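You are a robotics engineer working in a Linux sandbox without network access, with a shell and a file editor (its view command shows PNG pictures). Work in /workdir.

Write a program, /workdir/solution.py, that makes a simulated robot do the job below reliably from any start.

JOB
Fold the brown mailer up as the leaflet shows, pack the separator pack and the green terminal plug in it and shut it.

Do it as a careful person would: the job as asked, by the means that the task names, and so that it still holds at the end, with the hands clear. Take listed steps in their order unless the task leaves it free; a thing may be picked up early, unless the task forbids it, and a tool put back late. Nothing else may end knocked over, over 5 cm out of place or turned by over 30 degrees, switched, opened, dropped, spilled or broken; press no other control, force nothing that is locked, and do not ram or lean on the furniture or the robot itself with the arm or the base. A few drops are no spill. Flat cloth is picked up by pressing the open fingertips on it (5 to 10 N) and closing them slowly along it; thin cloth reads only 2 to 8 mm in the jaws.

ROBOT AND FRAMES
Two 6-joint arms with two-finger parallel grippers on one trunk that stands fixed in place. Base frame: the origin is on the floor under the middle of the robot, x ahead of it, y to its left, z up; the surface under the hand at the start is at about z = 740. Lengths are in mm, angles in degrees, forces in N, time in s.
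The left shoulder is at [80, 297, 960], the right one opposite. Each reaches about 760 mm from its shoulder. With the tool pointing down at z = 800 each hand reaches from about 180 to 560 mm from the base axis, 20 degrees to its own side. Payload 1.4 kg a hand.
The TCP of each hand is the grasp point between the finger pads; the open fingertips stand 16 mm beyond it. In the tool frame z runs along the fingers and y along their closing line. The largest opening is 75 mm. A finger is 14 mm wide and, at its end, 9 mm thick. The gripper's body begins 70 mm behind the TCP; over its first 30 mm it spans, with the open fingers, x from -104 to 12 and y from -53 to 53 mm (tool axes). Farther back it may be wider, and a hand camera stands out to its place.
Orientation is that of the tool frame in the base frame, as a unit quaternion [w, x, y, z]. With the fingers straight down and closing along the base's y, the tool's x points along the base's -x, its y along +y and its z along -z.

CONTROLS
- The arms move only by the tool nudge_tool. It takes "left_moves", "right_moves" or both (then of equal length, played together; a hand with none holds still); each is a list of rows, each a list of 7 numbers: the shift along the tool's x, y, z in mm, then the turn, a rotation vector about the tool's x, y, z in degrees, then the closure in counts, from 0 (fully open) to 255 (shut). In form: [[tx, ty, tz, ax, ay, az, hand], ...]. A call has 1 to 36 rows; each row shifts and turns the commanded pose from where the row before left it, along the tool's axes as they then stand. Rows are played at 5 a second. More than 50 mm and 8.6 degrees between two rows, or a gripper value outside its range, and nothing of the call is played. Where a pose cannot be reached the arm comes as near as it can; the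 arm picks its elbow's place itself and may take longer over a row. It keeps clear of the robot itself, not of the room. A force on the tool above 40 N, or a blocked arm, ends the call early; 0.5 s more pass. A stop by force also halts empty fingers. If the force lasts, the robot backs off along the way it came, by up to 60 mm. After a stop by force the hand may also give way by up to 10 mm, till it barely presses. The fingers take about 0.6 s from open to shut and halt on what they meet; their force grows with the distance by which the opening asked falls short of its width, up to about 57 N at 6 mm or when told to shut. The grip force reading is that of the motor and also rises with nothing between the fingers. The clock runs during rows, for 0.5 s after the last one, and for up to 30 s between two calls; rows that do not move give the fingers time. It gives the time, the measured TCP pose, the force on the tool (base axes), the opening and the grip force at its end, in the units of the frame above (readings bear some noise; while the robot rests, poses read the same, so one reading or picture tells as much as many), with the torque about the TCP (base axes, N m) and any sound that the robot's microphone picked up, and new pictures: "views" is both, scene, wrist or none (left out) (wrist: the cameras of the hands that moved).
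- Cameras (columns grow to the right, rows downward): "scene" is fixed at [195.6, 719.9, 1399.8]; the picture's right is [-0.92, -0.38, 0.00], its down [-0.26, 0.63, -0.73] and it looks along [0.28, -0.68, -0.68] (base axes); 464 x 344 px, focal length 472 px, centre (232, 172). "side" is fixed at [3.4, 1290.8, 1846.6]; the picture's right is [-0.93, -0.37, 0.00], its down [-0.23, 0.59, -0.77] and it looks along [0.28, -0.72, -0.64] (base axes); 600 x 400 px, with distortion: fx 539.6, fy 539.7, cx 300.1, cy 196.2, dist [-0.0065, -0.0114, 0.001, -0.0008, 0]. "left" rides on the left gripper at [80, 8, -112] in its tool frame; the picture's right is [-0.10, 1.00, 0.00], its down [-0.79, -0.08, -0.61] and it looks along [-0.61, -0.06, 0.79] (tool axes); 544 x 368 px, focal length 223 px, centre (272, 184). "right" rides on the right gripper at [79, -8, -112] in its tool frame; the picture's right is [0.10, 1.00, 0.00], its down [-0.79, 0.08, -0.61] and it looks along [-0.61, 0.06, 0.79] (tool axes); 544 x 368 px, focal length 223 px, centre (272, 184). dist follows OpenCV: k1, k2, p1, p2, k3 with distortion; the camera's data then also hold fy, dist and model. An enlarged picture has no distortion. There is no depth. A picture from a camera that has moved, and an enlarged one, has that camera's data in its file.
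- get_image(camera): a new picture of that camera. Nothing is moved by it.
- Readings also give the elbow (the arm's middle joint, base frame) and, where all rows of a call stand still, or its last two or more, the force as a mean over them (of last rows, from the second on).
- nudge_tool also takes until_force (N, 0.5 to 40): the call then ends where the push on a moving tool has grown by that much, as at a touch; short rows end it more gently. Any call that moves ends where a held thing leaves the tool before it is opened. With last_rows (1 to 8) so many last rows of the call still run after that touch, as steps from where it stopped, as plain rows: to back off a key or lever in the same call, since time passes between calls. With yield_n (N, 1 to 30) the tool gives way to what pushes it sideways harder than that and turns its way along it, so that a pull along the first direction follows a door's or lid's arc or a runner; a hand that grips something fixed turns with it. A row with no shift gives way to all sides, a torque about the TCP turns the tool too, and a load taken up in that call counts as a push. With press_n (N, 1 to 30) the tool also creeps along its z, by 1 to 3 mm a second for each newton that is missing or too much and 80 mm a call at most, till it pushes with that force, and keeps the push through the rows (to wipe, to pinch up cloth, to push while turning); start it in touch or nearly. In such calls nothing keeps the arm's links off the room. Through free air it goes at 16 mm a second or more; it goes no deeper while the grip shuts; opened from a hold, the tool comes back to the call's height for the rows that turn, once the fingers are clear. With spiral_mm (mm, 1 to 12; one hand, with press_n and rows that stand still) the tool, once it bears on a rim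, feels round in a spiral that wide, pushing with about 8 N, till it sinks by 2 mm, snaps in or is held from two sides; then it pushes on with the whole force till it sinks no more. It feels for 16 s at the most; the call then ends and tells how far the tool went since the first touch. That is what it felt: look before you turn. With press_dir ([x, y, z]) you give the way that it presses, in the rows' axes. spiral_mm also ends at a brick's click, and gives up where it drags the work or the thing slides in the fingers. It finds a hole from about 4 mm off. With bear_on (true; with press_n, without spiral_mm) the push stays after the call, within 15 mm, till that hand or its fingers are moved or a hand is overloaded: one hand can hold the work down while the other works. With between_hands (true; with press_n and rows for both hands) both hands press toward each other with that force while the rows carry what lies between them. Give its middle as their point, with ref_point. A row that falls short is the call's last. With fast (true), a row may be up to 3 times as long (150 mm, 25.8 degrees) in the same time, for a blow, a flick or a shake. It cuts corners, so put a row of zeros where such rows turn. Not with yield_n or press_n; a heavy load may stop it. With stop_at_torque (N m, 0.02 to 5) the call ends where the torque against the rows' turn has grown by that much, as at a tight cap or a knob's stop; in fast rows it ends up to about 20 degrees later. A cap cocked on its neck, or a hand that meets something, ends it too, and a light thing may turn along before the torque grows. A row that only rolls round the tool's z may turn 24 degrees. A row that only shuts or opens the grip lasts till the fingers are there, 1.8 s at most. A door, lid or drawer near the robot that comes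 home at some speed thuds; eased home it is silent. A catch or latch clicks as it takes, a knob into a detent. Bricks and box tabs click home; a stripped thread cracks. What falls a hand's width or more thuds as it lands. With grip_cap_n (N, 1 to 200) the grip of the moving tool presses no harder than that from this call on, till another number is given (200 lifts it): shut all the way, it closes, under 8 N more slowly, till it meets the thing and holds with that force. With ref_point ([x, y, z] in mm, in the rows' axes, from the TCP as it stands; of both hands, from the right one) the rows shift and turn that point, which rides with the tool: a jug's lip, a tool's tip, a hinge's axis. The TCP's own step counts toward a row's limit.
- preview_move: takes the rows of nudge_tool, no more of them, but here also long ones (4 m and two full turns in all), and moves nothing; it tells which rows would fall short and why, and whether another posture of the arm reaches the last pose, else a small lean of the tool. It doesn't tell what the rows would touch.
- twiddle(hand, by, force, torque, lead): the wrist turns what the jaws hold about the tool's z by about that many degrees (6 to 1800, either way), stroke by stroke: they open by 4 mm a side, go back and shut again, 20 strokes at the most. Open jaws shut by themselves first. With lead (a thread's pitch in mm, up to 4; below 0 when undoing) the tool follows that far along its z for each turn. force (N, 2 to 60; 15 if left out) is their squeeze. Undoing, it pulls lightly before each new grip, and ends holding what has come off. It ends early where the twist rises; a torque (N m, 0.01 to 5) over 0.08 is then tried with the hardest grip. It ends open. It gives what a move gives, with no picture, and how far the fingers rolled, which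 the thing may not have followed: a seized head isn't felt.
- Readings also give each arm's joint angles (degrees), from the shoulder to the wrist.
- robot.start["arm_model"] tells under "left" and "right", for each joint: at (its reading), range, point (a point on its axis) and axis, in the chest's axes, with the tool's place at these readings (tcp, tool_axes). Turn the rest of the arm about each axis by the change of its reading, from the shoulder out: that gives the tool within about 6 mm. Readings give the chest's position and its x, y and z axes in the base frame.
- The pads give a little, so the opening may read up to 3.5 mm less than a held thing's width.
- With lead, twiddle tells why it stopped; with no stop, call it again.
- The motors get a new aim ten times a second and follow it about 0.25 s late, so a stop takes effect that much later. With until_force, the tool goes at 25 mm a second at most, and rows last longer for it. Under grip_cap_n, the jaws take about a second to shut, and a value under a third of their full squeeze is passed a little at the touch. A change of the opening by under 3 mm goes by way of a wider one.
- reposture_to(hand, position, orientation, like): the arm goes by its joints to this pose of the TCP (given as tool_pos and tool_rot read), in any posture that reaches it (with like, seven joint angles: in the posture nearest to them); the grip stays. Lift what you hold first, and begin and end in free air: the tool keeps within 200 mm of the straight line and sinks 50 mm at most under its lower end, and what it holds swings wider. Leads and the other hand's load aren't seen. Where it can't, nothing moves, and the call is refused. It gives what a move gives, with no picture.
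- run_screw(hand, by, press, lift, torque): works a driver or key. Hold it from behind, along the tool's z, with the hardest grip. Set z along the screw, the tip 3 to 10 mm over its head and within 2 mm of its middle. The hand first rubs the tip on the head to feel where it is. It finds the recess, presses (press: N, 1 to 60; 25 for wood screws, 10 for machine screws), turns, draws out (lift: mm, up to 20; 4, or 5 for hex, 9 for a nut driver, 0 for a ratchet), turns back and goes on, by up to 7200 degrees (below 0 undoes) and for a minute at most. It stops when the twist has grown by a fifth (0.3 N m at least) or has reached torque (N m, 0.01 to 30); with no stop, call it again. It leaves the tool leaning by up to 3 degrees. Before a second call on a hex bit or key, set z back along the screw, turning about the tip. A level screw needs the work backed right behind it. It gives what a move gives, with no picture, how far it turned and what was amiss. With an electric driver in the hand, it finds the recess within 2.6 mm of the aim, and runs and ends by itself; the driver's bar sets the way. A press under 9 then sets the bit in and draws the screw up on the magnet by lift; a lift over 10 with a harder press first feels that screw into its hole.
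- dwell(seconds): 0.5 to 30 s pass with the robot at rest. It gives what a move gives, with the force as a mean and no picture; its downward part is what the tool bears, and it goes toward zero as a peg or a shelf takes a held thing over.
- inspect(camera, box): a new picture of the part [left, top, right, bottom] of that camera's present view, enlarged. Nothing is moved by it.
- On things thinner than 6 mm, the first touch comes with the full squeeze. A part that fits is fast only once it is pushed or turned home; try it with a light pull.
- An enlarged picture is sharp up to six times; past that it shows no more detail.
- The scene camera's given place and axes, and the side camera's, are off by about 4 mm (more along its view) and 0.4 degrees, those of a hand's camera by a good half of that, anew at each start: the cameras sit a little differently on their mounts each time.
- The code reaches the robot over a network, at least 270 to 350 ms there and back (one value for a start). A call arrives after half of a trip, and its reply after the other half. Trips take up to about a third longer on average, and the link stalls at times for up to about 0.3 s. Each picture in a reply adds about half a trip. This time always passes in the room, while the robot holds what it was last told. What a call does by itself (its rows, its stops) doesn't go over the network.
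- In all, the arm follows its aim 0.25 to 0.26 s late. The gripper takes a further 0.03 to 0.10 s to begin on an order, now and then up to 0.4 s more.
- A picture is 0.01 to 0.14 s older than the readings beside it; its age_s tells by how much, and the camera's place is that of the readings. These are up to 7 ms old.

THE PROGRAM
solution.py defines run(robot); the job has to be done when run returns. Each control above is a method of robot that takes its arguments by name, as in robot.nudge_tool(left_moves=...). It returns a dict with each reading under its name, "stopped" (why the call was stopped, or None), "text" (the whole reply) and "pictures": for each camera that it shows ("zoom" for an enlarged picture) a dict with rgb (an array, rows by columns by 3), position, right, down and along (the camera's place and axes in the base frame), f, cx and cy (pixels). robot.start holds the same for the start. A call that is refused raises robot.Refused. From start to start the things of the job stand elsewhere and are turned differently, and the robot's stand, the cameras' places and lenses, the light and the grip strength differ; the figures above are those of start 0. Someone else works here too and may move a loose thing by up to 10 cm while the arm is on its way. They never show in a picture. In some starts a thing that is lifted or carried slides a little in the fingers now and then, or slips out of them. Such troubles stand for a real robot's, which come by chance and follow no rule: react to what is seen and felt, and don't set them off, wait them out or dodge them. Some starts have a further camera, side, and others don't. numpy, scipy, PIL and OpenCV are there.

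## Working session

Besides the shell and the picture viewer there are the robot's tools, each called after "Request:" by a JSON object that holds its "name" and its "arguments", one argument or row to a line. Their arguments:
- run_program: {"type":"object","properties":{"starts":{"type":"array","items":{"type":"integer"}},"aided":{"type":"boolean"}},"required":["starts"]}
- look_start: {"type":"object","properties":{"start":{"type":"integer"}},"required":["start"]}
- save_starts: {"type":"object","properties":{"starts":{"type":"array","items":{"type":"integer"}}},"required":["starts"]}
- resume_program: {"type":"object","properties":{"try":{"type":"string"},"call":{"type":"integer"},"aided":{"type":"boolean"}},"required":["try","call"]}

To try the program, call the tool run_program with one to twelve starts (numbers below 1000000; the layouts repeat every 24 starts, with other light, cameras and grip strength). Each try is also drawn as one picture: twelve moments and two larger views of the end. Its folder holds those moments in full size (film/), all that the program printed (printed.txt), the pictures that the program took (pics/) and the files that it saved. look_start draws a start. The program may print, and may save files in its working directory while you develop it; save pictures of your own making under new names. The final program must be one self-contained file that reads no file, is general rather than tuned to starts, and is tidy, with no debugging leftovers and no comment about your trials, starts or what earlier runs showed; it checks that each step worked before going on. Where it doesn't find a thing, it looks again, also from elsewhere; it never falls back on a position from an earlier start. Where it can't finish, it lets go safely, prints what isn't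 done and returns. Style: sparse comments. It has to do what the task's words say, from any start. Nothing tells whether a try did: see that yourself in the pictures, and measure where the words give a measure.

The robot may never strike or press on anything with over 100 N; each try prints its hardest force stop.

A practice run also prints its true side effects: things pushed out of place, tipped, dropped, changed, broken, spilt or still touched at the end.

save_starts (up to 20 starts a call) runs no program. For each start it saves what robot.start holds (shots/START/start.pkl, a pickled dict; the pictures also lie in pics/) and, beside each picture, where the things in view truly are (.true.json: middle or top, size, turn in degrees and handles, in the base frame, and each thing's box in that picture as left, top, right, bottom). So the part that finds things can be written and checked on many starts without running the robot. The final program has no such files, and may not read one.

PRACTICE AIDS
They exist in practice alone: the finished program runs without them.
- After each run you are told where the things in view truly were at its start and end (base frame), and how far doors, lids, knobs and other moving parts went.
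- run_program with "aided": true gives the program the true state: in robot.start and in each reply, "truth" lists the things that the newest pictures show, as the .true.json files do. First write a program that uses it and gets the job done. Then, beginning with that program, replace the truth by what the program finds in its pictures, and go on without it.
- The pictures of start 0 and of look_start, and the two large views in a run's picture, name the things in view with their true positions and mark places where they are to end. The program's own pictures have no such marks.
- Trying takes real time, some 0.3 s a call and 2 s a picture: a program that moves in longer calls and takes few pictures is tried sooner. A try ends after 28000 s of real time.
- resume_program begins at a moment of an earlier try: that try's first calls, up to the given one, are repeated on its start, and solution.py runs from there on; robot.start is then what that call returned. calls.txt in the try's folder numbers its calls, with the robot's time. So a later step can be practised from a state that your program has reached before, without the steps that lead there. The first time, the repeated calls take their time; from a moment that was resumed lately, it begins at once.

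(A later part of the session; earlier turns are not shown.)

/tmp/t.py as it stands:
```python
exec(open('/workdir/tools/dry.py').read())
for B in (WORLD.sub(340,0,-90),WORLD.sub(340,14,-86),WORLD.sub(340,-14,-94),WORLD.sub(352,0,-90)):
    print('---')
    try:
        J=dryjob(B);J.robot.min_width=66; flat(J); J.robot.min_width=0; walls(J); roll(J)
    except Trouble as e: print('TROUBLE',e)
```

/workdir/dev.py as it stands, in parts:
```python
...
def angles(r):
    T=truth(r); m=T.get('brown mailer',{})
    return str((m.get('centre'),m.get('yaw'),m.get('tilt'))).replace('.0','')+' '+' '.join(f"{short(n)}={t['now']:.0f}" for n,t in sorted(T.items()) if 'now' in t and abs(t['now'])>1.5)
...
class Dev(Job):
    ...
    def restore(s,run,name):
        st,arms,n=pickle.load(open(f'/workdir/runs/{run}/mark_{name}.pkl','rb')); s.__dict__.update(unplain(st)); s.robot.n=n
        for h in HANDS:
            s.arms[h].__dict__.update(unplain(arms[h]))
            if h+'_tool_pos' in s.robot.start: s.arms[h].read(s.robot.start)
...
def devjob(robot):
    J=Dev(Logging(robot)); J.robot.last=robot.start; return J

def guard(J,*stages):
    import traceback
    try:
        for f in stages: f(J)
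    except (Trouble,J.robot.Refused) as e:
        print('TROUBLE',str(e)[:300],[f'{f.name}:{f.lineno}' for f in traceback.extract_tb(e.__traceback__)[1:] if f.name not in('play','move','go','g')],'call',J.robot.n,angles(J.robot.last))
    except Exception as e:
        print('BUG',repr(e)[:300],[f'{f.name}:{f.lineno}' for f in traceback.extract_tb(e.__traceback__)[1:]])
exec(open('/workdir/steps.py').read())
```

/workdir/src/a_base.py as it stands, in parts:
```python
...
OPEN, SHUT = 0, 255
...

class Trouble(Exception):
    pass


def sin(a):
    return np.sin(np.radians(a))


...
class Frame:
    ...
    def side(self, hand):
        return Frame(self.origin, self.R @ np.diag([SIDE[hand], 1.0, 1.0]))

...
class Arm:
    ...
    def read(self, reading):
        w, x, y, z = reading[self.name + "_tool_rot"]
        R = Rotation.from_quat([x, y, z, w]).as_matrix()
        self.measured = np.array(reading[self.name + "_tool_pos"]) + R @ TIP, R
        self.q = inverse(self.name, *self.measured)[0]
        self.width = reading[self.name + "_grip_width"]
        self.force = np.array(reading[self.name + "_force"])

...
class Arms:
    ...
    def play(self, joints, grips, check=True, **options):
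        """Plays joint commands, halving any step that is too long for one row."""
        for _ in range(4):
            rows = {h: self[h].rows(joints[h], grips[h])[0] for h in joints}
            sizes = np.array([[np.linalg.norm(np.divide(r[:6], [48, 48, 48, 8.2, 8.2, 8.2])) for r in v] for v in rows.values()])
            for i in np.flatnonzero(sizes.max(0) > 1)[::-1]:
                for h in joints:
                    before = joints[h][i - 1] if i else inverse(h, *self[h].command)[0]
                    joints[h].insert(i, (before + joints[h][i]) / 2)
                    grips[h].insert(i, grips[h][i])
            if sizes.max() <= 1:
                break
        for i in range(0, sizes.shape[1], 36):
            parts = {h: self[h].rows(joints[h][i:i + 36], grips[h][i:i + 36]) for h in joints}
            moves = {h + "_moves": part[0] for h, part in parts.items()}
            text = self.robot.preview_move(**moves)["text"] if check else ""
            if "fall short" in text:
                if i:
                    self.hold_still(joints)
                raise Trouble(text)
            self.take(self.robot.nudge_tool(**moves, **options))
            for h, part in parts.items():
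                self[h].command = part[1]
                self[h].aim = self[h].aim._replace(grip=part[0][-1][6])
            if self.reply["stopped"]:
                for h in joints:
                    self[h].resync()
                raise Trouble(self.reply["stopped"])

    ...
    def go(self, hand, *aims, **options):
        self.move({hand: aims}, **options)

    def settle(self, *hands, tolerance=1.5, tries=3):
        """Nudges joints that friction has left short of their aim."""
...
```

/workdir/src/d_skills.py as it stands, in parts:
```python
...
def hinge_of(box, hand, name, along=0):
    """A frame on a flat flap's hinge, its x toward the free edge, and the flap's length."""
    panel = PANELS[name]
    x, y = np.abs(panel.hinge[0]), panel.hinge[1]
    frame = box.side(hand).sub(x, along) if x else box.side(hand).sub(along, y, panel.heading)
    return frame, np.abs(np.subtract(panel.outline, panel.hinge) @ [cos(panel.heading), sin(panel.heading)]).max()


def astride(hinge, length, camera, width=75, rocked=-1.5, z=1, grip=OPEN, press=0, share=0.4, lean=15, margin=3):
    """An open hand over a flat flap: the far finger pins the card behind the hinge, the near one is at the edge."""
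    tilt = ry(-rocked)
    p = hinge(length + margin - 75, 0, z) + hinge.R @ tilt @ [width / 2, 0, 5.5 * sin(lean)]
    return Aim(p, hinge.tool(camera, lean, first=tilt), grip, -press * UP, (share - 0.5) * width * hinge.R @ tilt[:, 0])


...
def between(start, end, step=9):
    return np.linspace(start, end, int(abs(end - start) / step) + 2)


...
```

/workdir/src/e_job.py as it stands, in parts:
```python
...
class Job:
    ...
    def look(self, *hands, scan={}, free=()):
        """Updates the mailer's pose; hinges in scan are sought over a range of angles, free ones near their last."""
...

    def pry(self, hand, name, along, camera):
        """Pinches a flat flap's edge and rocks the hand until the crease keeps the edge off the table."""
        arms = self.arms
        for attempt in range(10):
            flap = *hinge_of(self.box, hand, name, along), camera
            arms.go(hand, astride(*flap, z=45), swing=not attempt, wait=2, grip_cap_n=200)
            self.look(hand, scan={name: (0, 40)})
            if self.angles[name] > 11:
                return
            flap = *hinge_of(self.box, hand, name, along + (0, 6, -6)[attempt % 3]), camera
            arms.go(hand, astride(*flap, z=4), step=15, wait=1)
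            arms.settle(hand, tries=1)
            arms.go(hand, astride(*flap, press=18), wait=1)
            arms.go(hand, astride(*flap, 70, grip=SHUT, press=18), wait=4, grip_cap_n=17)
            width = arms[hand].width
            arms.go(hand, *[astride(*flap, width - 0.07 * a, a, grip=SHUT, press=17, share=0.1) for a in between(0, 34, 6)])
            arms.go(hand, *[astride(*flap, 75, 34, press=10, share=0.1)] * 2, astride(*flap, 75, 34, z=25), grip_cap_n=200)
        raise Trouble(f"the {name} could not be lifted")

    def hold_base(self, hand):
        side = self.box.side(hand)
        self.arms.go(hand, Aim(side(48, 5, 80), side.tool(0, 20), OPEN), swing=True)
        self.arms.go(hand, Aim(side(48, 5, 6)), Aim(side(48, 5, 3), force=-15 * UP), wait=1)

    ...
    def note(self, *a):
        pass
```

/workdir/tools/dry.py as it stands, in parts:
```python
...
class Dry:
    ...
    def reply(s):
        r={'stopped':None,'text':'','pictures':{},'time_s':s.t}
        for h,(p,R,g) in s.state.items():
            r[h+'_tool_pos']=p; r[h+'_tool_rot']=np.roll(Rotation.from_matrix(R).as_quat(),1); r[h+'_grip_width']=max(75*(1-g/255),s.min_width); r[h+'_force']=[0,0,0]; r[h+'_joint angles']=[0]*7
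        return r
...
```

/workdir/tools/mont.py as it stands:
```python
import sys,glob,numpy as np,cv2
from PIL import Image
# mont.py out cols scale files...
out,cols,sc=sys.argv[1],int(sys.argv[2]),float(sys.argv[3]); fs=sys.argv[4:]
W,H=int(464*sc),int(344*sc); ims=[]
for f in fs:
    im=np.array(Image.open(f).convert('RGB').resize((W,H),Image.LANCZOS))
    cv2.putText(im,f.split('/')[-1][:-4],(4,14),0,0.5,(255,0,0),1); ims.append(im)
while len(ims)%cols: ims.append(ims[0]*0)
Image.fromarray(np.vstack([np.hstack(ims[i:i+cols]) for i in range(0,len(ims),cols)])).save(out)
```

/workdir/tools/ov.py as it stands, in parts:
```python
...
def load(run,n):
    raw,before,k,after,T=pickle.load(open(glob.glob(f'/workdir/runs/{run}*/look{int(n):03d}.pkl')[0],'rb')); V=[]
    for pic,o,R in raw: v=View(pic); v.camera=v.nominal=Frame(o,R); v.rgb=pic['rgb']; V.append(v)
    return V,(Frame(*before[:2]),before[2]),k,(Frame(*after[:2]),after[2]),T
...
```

```bash
cd /workdir && cat > /tmp/a.py <<'E'
import pickle,numpy as np
np.set_printoptions(precision=1,suppress=True,linewidth=200)
L=[]
for s in (8,1,17): L+=[(s,*x) for x in pickle.load(open(f'runs/045_start{s}/flick.pkl','rb'))]
ok=np.array([r[4,7]>3 for *_,r in L]); print(len(L),ok.mean())
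for k in L[0][2]:
    v=np.array([P[k] for _,_,P,_ in L]); print(k,{float(u):f'{ok[v==u].mean():.2f}/{(v==u).sum()}' for u in np.unique(v)})
g=np.array([f'{s}{h[0]}' for s,h,_,_ in L]); print({u:f'{ok[g==u].mean():.2f}' for u in np.unique(g)})
for k1,k2 in (('share','cap'),('share','press'),('cap','press'),('share','unload'),('lean','cap')):
    a=np.array([P[k1] for _,_,P,_ in L]); b=np.array([P[k2] for _,_,P,_ in L]); print(k1,k2); print(np.array([[ok[(a==u)&(b==w)].mean()*100 for w in np.unique(b)] for u in np.unique(a)]))
for n,v in (('w',[r[2,4] for *_,r in L]),('dz',[r[2,3]-r[2,1] for *_,r in L]),('dz3',[r[3,3]-r[3,1] for *_,r in L]),('far',[r[2,2] for *_,r in L]),('fw0',[r[0,7] for *_,r in L]),('near0',[r[1,0] for *_,r in L])):
    v=np.array(v); q=np.quantile(v,np.linspace(0,1,7)); print(n,q,[f'{ok[(v>=a)&(v<=b)].mean():.2f}' for a,b in zip(q,q[1:])])
E
python3 /tmp/a.py
```

```text
154 0.4935064935064935
lean {5.0: '0.39/44', 15.0: '0.44/52', 25.0: '0.62/58'}
cap {11.0: '0.65/52', 17.0: '0.56/54', 26.0: '0.25/48'}
press {12.0: '0.22/45', 17.0: '0.56/66', 22.0: '0.67/43'}
share {0.35: '0.42/55', 0.6: '0.60/52', 0.85: '0.47/47'}
margin {1.0: '0.49/76', 4.0: '0.50/78'}
unload {0.0: '0.59/70', 1.0: '0.42/84'}
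shrink {-3.0: '0.40/58', 0.0: '0.62/39', 3.0: '0.51/57'}
{np.str_('17l'): '0.66', np.str_('17r'): '0.24', np.str_('1l'): '0.63', np.str_('1r'): '0.70', np.str_('8l'): '0.21', np.str_('8r'): '0.42'}
share cap
[[75.  50.   5.3]
 [61.1 63.6 50. ]
 [61.1 50.  29.4]]
share press
[[11.8 52.  61.5]
 [29.4 70.6 77.8]
 [27.3 50.  58.3]]
cap press
[[33.3 76.2 81.2]
 [16.7 66.7 86.7]
 [16.7 29.2 25. ]]
share unload
[[50.  34.5]
 [57.7 61.5]
 [72.2 31. ]]
lean cap
[[66.7 27.3 22.2]
 [60.  54.2  7.7]
 [68.2 73.7 41.2]]
w [36.5 51.8 58.1 61.  65.2 68.3 73.6] ['0.19', '0.12', '0.36', '0.67', '0.73', '0.85']
dz [-0.7  0.4  0.8  1.   1.2  1.5  3.6] ['0.19', '0.46', '0.58', '0.38', '0.62', '0.73']
dz3 [-1.8 -0.4 -0.   0.4  0.8  1.2  3.6] ['0.08', '0.35', '0.50', '0.62', '0.65', '0.81']
far [-11.9  -7.7  -4.2   0.    2.9   6.1  19.6] ['0.81', '0.81', '0.54', '0.46', '0.35', '0.00']
fw0 [-0.5  0.   0.   0.1  0.1  0.2  1. ] ['0.45', '0.45', '0.48', '0.50', '0.52', '0.55']
near0 [55.2 62.9 64.2 65.3 66.4 69.2 76.3] ['0.42', '0.54', '0.58', '0.69', '0.46', '0.31']
```

```bash
cd /workdir
python3 - <<'E'
s=open('src/e_job.py').read()
a=s.index('    def pry('); b=s.index('    def hold_base')
s=s[:a]+'''    def pry(self, hand, name, along, camera, lean):
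        """Pinches a flat flap's edge and rocks the hand until the crease keeps the edge off the table."""
        arms = self.arms
        for attempt in range(14):
            def over(*args, **options):
                return astride(*hinge_of(self.box, hand, name, along + (0, 5, -5)[attempt % 3]), camera, lean, *args, **options)
            arms.go(hand, over(z=40), swing=not attempt, wait=2, grip_cap_n=200)
            self.look(hand, scan={name: (0, 40)})
            if self.angles[name] > 8:
                return
            arms.go(hand, over(z=4), step=15, wait=1)
            arms.settle(hand, tries=1)
            rocked, share = -1.5, (0.5, 0.4, 0.6)[attempt % 3]
            try:
                arms.go(hand, over(press=20, share=share), wait=1)
                arms.go(hand, over(70, grip=SHUT, press=20, share=share), wait=4, grip_cap_n=13)
                width = arms[hand].width
                if width > hinge_of(self.box, hand, name)[1]:
                    rocked = 34
                    arms.go(hand, *[over(width - 0.07 * a, a, grip=SHUT, press=18) for a in between(0, rocked, 6)])
                self.note(width)
            except Stopped:
                rocked = 10
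            arms.go(hand, *[over(75, rocked, press=6)] * 2, over(75, rocked, z=25), grip_cap_n=200)
        raise Trouble(f"the {name} could not be lifted")

'''+s[b:]
open('src/e_job.py','w').write(s)
s=open('src/d_skills.py').read()
s=s.replace('camera, width=75, rocked=-1.5, z=1, grip=OPEN, press=0, share=0.4, lean=15, margin=3)','camera, lean, width=75, rocked=-1.5, z=1, grip=OPEN, press=0, share=0.1)').replace('length + margin - 75','length + 2.5 - 75')
open('src/d_skills.py','w').write(s)
s=open('src/a_base.py').read()
s=s.replace('''class Trouble(Exception):
    pass
''','''class Trouble(Exception):
    pass


class Stopped(Trouble):
    pass
''').replace('raise Trouble(self.reply["stopped"])','raise Stopped(self.reply["stopped"])')
open('src/a_base.py','w').write(s)
s=open('steps.py').read()
s=s.replace("45,90)","45,90,25)").replace("0,270)","0,270,15)",1).replace("80,270)","80,270,22)")
open('steps.py','w').write(s)
E
cat steps.py; cat > solution.py <<'E'
exec(open('/workdir/dev.py').read())
def run(robot):
    J=devjob(robot); J.restore('042_start22','slid'); guard(J,flat,walls,roll)
E
python3 /tmp/t.py 2>&1 | grep -v -e MARK | uniq | head -30
```

```text
def start(J):
    n=J.survey(); J.M=Map(J.box,J.robot.start); print(n,J.box.origin-J.M.T.origin); J.slide(FLAT_SPOT); J.mark('slid')
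def flat(J):
    J.aside(*HANDS)
    J.pry('right','front wall',45,90,25)
    for h in ('right','left'):
        J.pry(h,h+' inner wall',0,270,15); J.pry(h,h+' back ear',80,270,22); J.aside(h)
    J.mark('pried')
    for h in ('right','left'):
        J.hold_base(OTHER[h]); J.crease_back_ear(h); J.rise(OTHER[h]); J.aside(h); J.aside(OTHER[h])
    J.mark('ears')
def walls(J):
    J.raise_back(); J.mark('back')
    J.raise_front('right'); J.mark('front')
    J.turn_front_ear('right'); J.mark('fear')
def roll(J):
    J.roll_side('right'); J.mark('roll')
---
DRY ['flat:5', 'pry:102'] {'rBAR': 158}
DRY ['flat:5', 'pry:103'] {'rBAR': 177}
DRY ['flat:5', 'pry:107'] {'rBAR': 177}
DRY ['flat:7', 'pry:102'] {'rBAR': 174}
DRY ['flat:7', 'pry:103'] {'rBAR': 174}
DRY ['flat:7', 'pry:107'] {'rBAR': 176}
DRY ['flat:7', 'pry:102'] {'lBAR': 174}
DRY ['flat:7', 'pry:103'] {'lBAR': 174}
DRY ['flat:7', 'pry:107'] {'lBAR': 176}
---
DRY ['flat:5', 'pry:102'] {'rBAR': 165}
DRY ['flat:7', 'pry:102'] {'lBAR': 162}
DRY ['flat:7', 'pry:103'] {'lBAR': 162}
DRY ['flat:7', 'pry:107'] {'lBAR': 163}
---
DRY ['flat:5', 'pry:98'] {'rBAR': 180}
DRY ['flat:5', 'pry:102'] {'rBAR': 151}
DRY ['flat:5', 'pry:103'] {'rBAR': 171}
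DRY ['flat:5', 'pry:107'] {'rBAR': 171}
DRY ['flat:7', 'pry:102'] {'rBAR': 162}
DRY ['flat:7', 'pry:103'] {'rBAR': 162}
DRY ['flat:7', 'pry:107'] {'rBAR': 163}
---
DRY ['flat:5', 'pry:102'] {'rBAR': 169}
```

Request:
{"name": "resume_program", "arguments": {
  "try": "042_start22",
  "call": 88,
  "aided": true
}}

```text
start 22: the program ran to its end; ended at 112 s after 7 calls; force stops 1, the hardest at 40 N; side effects: spares box is still touched; picture: runs/046_start22/film.png
truly, at the start (base frame, mm): brown mailer middle [365.0, -53.0, 741.0], turned -98.0 degrees; separator pack middle [488.0, 231.0, 749.0], turned 111.0 degrees; brown mailer inside top [369.0, -54.0, 742.0], turned -98.0 degrees; green terminal plug middle [605.0, -225.0, 749.0], turned -74.0 degrees; brown mailer left front ear middle [298.0, 64.0, 741.0], turned to -0.0 degrees (shut 90.0, open 0.0); brown mailer left wall top middle [385.0, 94.0, 741.0], turned to 0.0 degrees (shut 90.0, open 0.0); brown mailer left outer wall middle [381.0, 62.0, 741.0], turned to -0.0 degrees (shut 90.0, open 0.0); brown mailer left inner wall middle [389.0, 125.0, 741.0], turned to 0.0 degrees (shut 90.0, open 0.0); brown mailer front wall middle [283.0, -42.0, 741.0], turned to 0.0 degrees (shut 90.0, open 0.0); brown mailer left back ear middle [461.0, 42.0, 741.0], turned to 0.0 degrees (shut 90.0, open 0.0); brown mailer back wall middle [448.0, -64.0, 741.0], turned to -0.0 degrees (shut 90.0, open 0.0); brown mailer left lid wing middle [544.0, 23.0, 741.0], turned to 0.0 degrees (shut 90.0, open 0.0); brown mailer right front ear middle [269.0, -148.0, 741.0], turned to -0.0 degrees (shut 90.0, open 0.0); brown mailer right outer wall middle [349.0, -168.0, 741.0], turned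 to -0.0 degrees (shut 90.0, open 0.0); brown mailer lid middle [529.0, -76.0, 741.0], turned to -0.0 degrees (shut 90.0, open 0.0); brown mailer right inner wall middle [340.0, -231.0, 741.0], turned to 0.0 degrees (shut 90.0, open 0.0)
truly, at the end (base frame, mm): brown mailer middle [352.0, -1.0, 741.0], turned -88.0 degrees; separator pack middle [488.0, 231.0, 749.0], turned 111.0 degrees; brown mailer inside top [356.0, -1.0, 742.0], turned -88.0 degrees; green terminal plug middle [605.0, -225.0, 749.0], turned -74.0 degrees; brown mailer right front ear middle [273.0, -110.0, 741.0], turned to 0.0 degrees (shut 90.0, open 0.0); brown mailer front wall middle [269.0, -3.0, 741.0], turned to 0.2 degrees (shut 90.0, open 0.0); brown mailer right outer wall middle [355.0, -117.0, 741.0], turned to 0.2 degrees (shut 90.0, open 0.0); brown mailer right wall top middle [356.0, -149.0, 741.0], turned to 0.0 degrees (shut 90.0, open 0.0); brown mailer left inner wall middle [346.0, 179.0, 741.0], turned to -0.0 degrees (shut 90.0, open 0.0); brown mailer right inner wall middle [357.0, -181.0, 741.0], turned to -0.0 degrees (shut 90.0, open 0.0); brown mailer left wall top middle [347.0, 147.0, 741.0], turned to -0.0 degrees (shut 90.0, open 0.0); brown mailer left front ear middle [267.0, 104.0, 741.0], turned to 0.0 degrees (shut 90.0, open 0.0); brown mailer left outer wall middle [348.0, 115.0, 741.0], turned to 0.1 degrees (shut 90.0, open 0.0); brown mailer right back ear middle [437.0, -105.0, 741.0], turned to 0.2 degrees (shut 90.0, open 0.0); brown mailer back wall middle [435.0, 2.0, 741.0], turned to 0.0 degrees (shut 90.0, open 0.0); brown mailer left back ear middle [430.0, 108.0, 741.0], turned to 0.0 degrees (shut 90.0, open 0.0)
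truly, parts that move: brown mailer left front ear turns from 90 (shut) to 0 (open) degrees: -0 at the start, -0 to -0 on the way, 0 at the end; brown mailer left wall top turns from 90 (shut) to 0 (open) degrees: 0 at the start, 0 to 0 on the way, -0 at the end; brown mailer left outer wall turns from 90 (shut) to 0 (open) degrees: -0 at the start, -0 to 0.1 on the way, 0.1 at the end; brown mailer left inner wall turns from 90 (shut) to 0 (open) degrees: 0 at the start, 0 to 0 on the way, -0 at the end; brown mailer front wall turns from 90 (shut) to 0 (open) degrees: 0 at the start, 0 to 0.2 on the way, 0.2 at the end; brown mailer left back ear turns from 90 (shut) to 0 (open) degrees: 0 at the start, 0 to 0 on the way, 0 at the end; brown mailer back wall turns from 90 (shut) to 0 (open) degrees: -0 at the start, -0 to -0 on the way, 0 at the end; brown mailer left lid wing turns from 90 (shut) to 0 (open) degrees: 0 at the start, 0 to 0 on the way, 0 at the end
L1 r 178 0.99 err[-2.7  0.7] -1.0 | fw=1 | ([352, -1, 741], -88, 0) 
TROUBLE stopped in row 4 (right hand): the force on the tool passed its limit at 40 N (the readings are from after the stop); the commanded pose is now the measured one ['flat:5', 'pry:98'] call 95 ([352, -1, 741], -88, 0)
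```

```bash
cd /workdir && sed -n 96,99p src/e_job.py; tail -8 runs/046_start22/calls.txt; python3 tools/ov.py 046 1; python3 tools/mont.py view/b.png 2 1.3 $(ls runs/046_start22/film/* | tail -2)
```

```text
            if self.angles[name] > 8:
                return
            arms.go(hand, over(z=4), step=15, wait=1)
            arms.settle(hand, tries=1)
88 102.1 s get_image
89 102.6 s preview_move
90 105.2 s nudge_tool
91 105.6 s preview_move
92 108.8 s nudge_tool
93 109.1 s get_image
94 110.0 s preview_move
95 111.7 s nudge_tool
```

View /workdir/view/b.png

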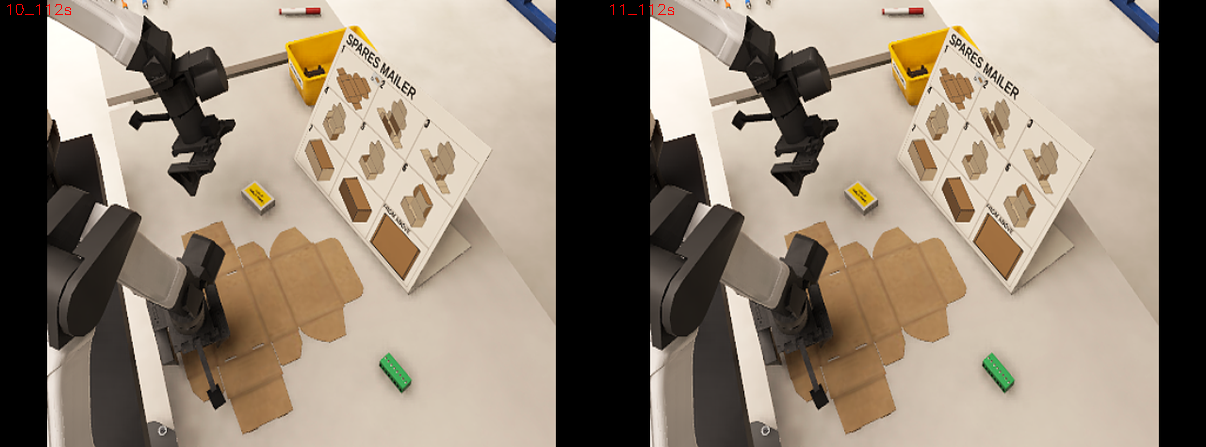

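```bash
cd /workdir && python3 - <<'E'
s=open('src/e_job.py').read()
s=s.replace('''            arms.go(hand, over(z=4), step=15, wait=1)
            arms.settle(hand, tries=1)
            rocked, share = -1.5, (0.5, 0.4, 0.6)[attempt % 3]
            try:
''','''            rocked, share = -1.5, (0.5, 0.4, 0.6)[attempt % 3]
            try:
                arms.go(hand, over(z=15), over(z=9), over(z=5), step=15, wait=1)
                arms.settle(hand, tries=1)
''').replace('''            except Stopped:
                rocked = 10
''','''            except Stopped as e:
                self.note(e)
                rocked = min(rocked, 15)
''')
s=s.replace("Aim(side(48, 5, 6)), Aim(side(48, 5, 3), force","Aim(side(48, 5, 18)), Aim(side(48, 5, 11)), Aim(side(48, 5, 6)), Aim(side(48, 5, 3), force")
open('src/e_job.py','w').write(s)
E
```

```text
(no output)
```

Request:
{"name": "resume_program", "arguments": {
  "try": "042_start22",
  "call": 88,
  "aided": true
}}

```text
start 22: the program ran to its end; ended at 501 s after 292 calls; force stops 0; side effects: spares box left back ear is still touched; picture: runs/047_start22/film.png
truly, at the start (base frame, mm): brown mailer middle [365.0, -53.0, 741.0], turned -98.0 degrees; separator pack middle [488.0, 231.0, 749.0], turned 111.0 degrees; brown mailer inside top [369.0, -54.0, 742.0], turned -98.0 degrees; green terminal plug middle [605.0, -225.0, 749.0], turned -74.0 degrees; brown mailer left front ear middle [298.0, 64.0, 741.0], turned to -0.0 degrees (shut 90.0, open 0.0); brown mailer left wall top middle [385.0, 94.0, 741.0], turned to 0.0 degrees (shut 90.0, open 0.0); brown mailer left outer wall middle [381.0, 62.0, 741.0], turned to -0.0 degrees (shut 90.0, open 0.0); brown mailer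 left inner wall middle [389.0, 125.0, 741.0], turned to 0.0 degrees (shut 90.0, open 0.0); brown mailer front wall middle [283.0, -42.0, 741.0], turned to 0.0 degrees (shut 90.0, open 0.0); brown mailer left back ear middle [461.0, 42.0, 741.0], turned to 0.0 degrees (shut 90.0, open 0.0); brown mailer back wall middle [448.0, -64.0, 741.0], turned to -0.0 degrees (shut 90.0, open 0.0); brown mailer left lid wing middle [544.0, 23.0, 741.0], turned to 0.0 degrees (shut 90.0, open 0.0); brown mailer right front ear middle [269.0, -148.0, 741.0], turned to -0.0 degrees (shut 90.0, open 0.0); brown mailer right outer wall middle [349.0, -168.0, 741.0], turned to -0.0 degrees (shut 90.0, open 0.0); brown mailer lid middle [529.0, -76.0, 741.0], turned to -0.0 degrees (shut 90.0, open 0.0); brown mailer right inner wall middle [340.0, -231.0, 741.0], turned to 0.0 degrees (shut 90.0, open 0.0)
truly, at the end (base frame, mm): brown mailer middle [421.0, 3.0, 741.0], turned -77.0 degrees; separator pack middle [488.0, 231.0, 749.0], turned 111.0 degrees; brown mailer inside top [425.0, 4.0, 742.0], turned -77.0 degrees; green terminal plug middle [605.0, -225.0, 749.0], turned -74.0 degrees; brown mailer left back ear middle [435.0, 99.0, 772.0], turned to 71.9 degrees (shut 90.0, open 0.0); brown mailer right front ear middle [366.0, -119.0, 750.0], turned to 0.2 degrees (shut 90.0, open 0.0); brown mailer left outer wall middle [396.0, 116.0, 741.0], turned to 0.0 degrees (shut 90.0, open 0.0); brown mailer right outer wall middle [447.0, -110.0, 741.0], turned to 0.0 degrees (shut 90.0, open 0.0); brown mailer left wall top middle [389.0, 148.0, 741.0], turned to 0.9 degrees (shut 90.0, open 0.0); brown mailer left lid wing middle [466.0, 116.0, 854.0], turned to -0.7 degrees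 (shut 90.0, open 0.0); brown mailer front wall middle [342.0, -15.0, 750.0], turned to 17.4 degrees (shut 90.0, open 0.0); brown mailer right wall top middle [454.0, -142.0, 741.0], turned to 0.5 degrees (shut 90.0, open 0.0); brown mailer right back ear middle [472.0, -70.0, 772.0], turned to 92.3 degrees (shut 90.0, open 0.0); brown mailer left inner wall middle [382.0, 177.0, 750.0], turned to 16.8 degrees (shut 90.0, open 0.0); brown mailer back wall middle [477.0, 16.0, 771.0], turned to 83.2 degrees (shut 90.0, open 0.0); brown mailer right inner wall middle [461.0, -172.0, 747.0], turned to 11.4 degrees (shut 90.0, open 0.0)
truly, parts that move: brown mailer left front ear turns from 90 (shut) to 0 (open) degrees: -0 at the start, -0 to 0.2 on the way, 0.1 at the end; brown mailer left wall top turns from 90 (shut) to 0 (open) degrees: 0 at the start, -0.1 to 4.8 on the way, 0.9 at the end; brown mailer left outer wall turns from 90 (shut) to 0 (open) degrees: -0 at the start, -0.1 to 0.2 on the way, 0 at the end; brown mailer left inner wall turns from 90 (shut) to 0 (open) degrees: 0 at the start, -0.6 to 43.9 on the way, 16.8 at the end; brown mailer front wall turns from 90 (shut) to 0 (open) degrees: 0 at the start, 0 to 22.4 on the way, 17.4 at the end; brown mailer left back ear turns from 90 (shut) to 0 (open) degrees: 0 at the start, 0 to 172 on the way, 71.9 at the end; brown mailer back wall turns from 90 (shut) to 0 (open) degrees: -0 at the start, -0 to 83.2 on the way, 83.2 at the end; brown mailer left lid wing turns from 90 (shut) to 0 (open) degrees: 0 at the start, -0.8 to 0.4 on the way, -0.7 at the end
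14 lbe=3 liw=17 riw=11 w 41.7 75.1
L15 l 165 0.99 err[0.6 1.4] -0.3 | lbe=4 | ([346, 9, 741], -90, 0) lbe=3 liw=17 rbe=16 riw=11
   66.9 ([345, 12, 741], -91, 0) lbe=53 liw=17 rbe=16 riw=11 w 55.7 75.1
L16 l 157 0.93 err[0.3 1.6] 0.0 | lbe=18 | ([345, 10, 741], -91, 0) lbe=22 liw=17 rbe=16 riw=11
MARK pried call 261 t 307.0
L17 r 194 0.95 err[-2.1  2. ] -0.3 | rbe=98 | ([345, 10, 741], -91, 0) fw=14 lbe=22 liw=17 rbe=96 riw=11
L18 l 211 0.88 err[ 1.4 -1.5] -1.0 | lbe=97 | ([345, 10, 741], -91, 0) fw=14 lbe=95 liw=17 rbe=96 riw=11
MARK ears call 299 t 370.1
L19 r 230 0.91 err[-1.2  1.7] -0.4 | rbe=98 | ([345, 10, 741], -91, 0) lbe=95 liw=17 rbe=96 riw=11
L20 l 317 0.83 err[ 1.1 -2.1] -0.4 | bw=39 | ([328, 5, 741], -90, 0) bw=40 fw=14 lbe=95 liw=17 rbe=92 riw=11
L21 l 186 0.68 err[ 0.6 -1.3] -1.2 | lbe=96 | ([328, 5, 741], -89, 0) bw=40 lbe=95 rbe=92 riw=11
L22 r 317 0.94 err[2.4 0.9] -0.5 | bw=81 l=-1 rbe=93 | ([385, 7, 741], -91, 0) bw=80 fw=14 lbe=85 liw=17 l=-2 riw=11
MARK back call 327 t 406.5
L23 r 61 0.55 err[  2.8 -20.8] -10.1 | fw=71 | ([422, 5, 741], -77, 0) bw=83 fw=17 lbe=72 liw=17 rbe=92
MARK front call 339 t 453.2
L24 r 66 0.50 err[  2.2 -26.8] -9.5 | rfe=22 fw=69 | ([422, 4, 741], -77, 0) bw=83 fw=17 lbe=72 liw=17 riw=11
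MARK fear call 346 t 468.0
   (8, 18, 0, 25) ([422, 4, 741], -77, 0) bw=83 lbe=72 liw=17 riw=11 w 0.3 0.0
   (20, 25, 0, 25) ([422, 3, 741], -77, 0) bw=83 lbe=72 liw=17 riw=11 w 0.3 0.0
   (35, 30, 0, 25, 15) ([422, 3, 741], -77, 0) bw=83 lbe=72 liw=17 riw=11 w 0.3 0.0
   (50, 35, 0, 25, 18) ([421, 3, 741], -77, 0) bw=83 lbe=72 liw=17 riw=11 w 0.3 0.0
   (65, 38, 10, 25, 20) ([421, 3, 741], -77, 0) bw=83 lbe=72 liw=17 rbe=92 w 0.3 9.9
   (80, 40, 35, 25, 20) ([421, 3, 741], -77, 0) bw=83 lbe=72 liw=17 rbe=92 w 0.3 34.7
   (90, 45, 54, 25, 18) ([421, 3, 741], -77, 0) bw=83 lbe=72 liw=17 rbe=92 w 0.3 53.8
   (90, 65, 54, 25, 16) ([421, 3, 741], -77, 0) bw=83 fw=17 lbe=72 liw=17 rbe=92 w 0.3 53.8
   (90, 90, 52, 22, 14) ([421, 3, 741], -77, 0) bw=83 fw=17 lbe=72 liw=17 rbe=92 w 0.3 52.0
   (44, 46, 44, 14) ([421, 3, 741], -77, 0) bw=83 fw=17 lbe=72 liw=17 rbe=92 w 0.3 43.9
   (50, 34, 37, 7) ([421, 3, 741], -77, 0) bw=83 fw=17 lbe=72 liw=17 rbe=92 w 0.3 37.2
   (59, 25, 28, 2) ([421, 3, 741], -77, 0) bw=83 fw=17 lbe=72 liw=17 rbe=92 w 0.3 27.9
   (70, 21, 16, 0) ([421, 3, 741], -77, 0) bw=83 fw=17 lbe=72 liw=17 rbe=92 w 0.3 15.8
   shut ([421, 3, 741], -77, 0) bw=83 fw=17 lbe=72 liw=17 rbe=92 w 0.3 0.0
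MARK roll call 380 t 500.9
```

```bash
cd /workdir && head -30 runs/047_start22/printed.txt | cut -c1-140;  python3 tools/ov.py 047 19 20 21 22 23
```

```text
L1 r 179 0.99 err[-2.8  0.6] -1.0 | fw=1 | ([352, -1, 741], -88, 0) 
   67.2 ([351, 1, 741], -88, 0)  w 74.9 45.9
L2 r 182 0.98 err[-2.6  2. ] -1.2 | fw=2 | ([351, 1, 741], -88, 0) 
   69.2 ([352, 3, 741], -89, 0)  w 74.9 42.1
L3 r 174 0.98 err[-2.7  1.4] -0.5 | fw=2 | ([352, 3, 741], -89, 0) 
   69.8 ([351, 4, 741], -89, 0)  w 74.9 51.6
L4 r 177 0.98 err[-2.8  1.9] -0.7 | fw=2 | ([351, 4, 741], -89, 0) 
   68.9 ([349, 5, 741], -89, 0) fw=3 w 74.9 20.5
L5 r 160 0.96 err[-2.7  1.4] -1.1 | fw=4 | ([349, 5, 741], -89, 0) fw=3
   68.0 ([351, 7, 741], -90, 0) fw=14 w 74.9 59.9
L6 r 160 0.98 err[-2.1  1.7] -1.3 | fw=15 | ([351, 7, 741], -90, 0) fw=14
L7 r 184 0.99 err[1.4 3. ] -1.2 | riw=1 | ([351, 7, 741], -90, 0) fw=14
   65.2 ([349, 5, 741], -89, 0) fw=14 riw=34 rwt=7 w 74.9 58.3
L8 r 162 0.98 err[-0.3  2.4] -1.1 | riw=14 | ([349, 5, 741], -89, 0) fw=14 riw=11
L9 r 169 0.98 err[-1.7  1.8] -1.1 | rbe=1 | ([349, 5, 741], -89, 0) riw=11
   68.6 ([349, 2, 741], -89, 0) fw=14 rbe=16 riw=11 w 74.9 56.4
L10 r 163 0.98 err[-0.1  3.1] -1.0 | rbe=16 | ([349, 2, 741], -89, 0) rbe=16 riw=11
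L11 l 171 0.96 err[ 1.8 -1.4] -0.6 | liw=0 | ([349, 2, 741], -89, 0) fw=14 rbe=16 riw=11
   67.2 ([347, 5, 741], -90, 0) fw=14 liw=5 rbe=16 riw=11 w 49.1 75.1
L12 l 182 0.97 err[0.1 0.9] 0.1 | liw=6 | ([347, 5, 741], -90, 0) fw=14 liw=5 rbe=16 riw=11
   66.7 ([345, 8, 741], -91, 0) fw=14 liw=43 lwt=5 rbe=16 riw=11 w 59.2 75.1
L13 l 179 0.96 err[ 0.1 -0.2] -0.6 | liw=19 | ([346, 5, 741], -90, 0) fw=14 liw=17 rbe=16 riw=11
L14 l 162 0.99 err[1.6 0.1] -0.5 | lbe=1 | ([346, 5, 741], -90, 0) liw=17 rbe=16 riw=11
   68.9 ([346, 9, 741], -90, 0) fw=14 lbe=3 liw=17 riw=11 w 41.7 75.1
L15 l 165 0.99 err[0.6 1.4] -0.3 | lbe=4 | ([346, 9, 741], -90, 0) lbe=3 liw=17 rbe=16 riw=11
   66.9 ([345, 12, 741], -91, 0) lbe=53 liw=17 rbe=16 riw=11 w 55.7 75.1
L16 l 157 0.93 err[0.3 1.6] 0.0 | lbe=18 | ([345, 10, 741], -91, 0) lbe=22 liw=17 rbe=16 riw=11
MARK pried call 261 t 307.0
L17 r 194 0.95 err[-2.1  2. ] -0.3 | rbe=98 | ([345, 10, 741], -91, 0) fw=14 lbe=22 liw=17 rbe=96 riw=11
L18 l 211 0.88 err[ 1.4 -1.5] -1.0 | lbe=97 | ([345, 10, 741], -91, 0) fw=14 lbe=95 liw=17 rbe=96 riw=11
```

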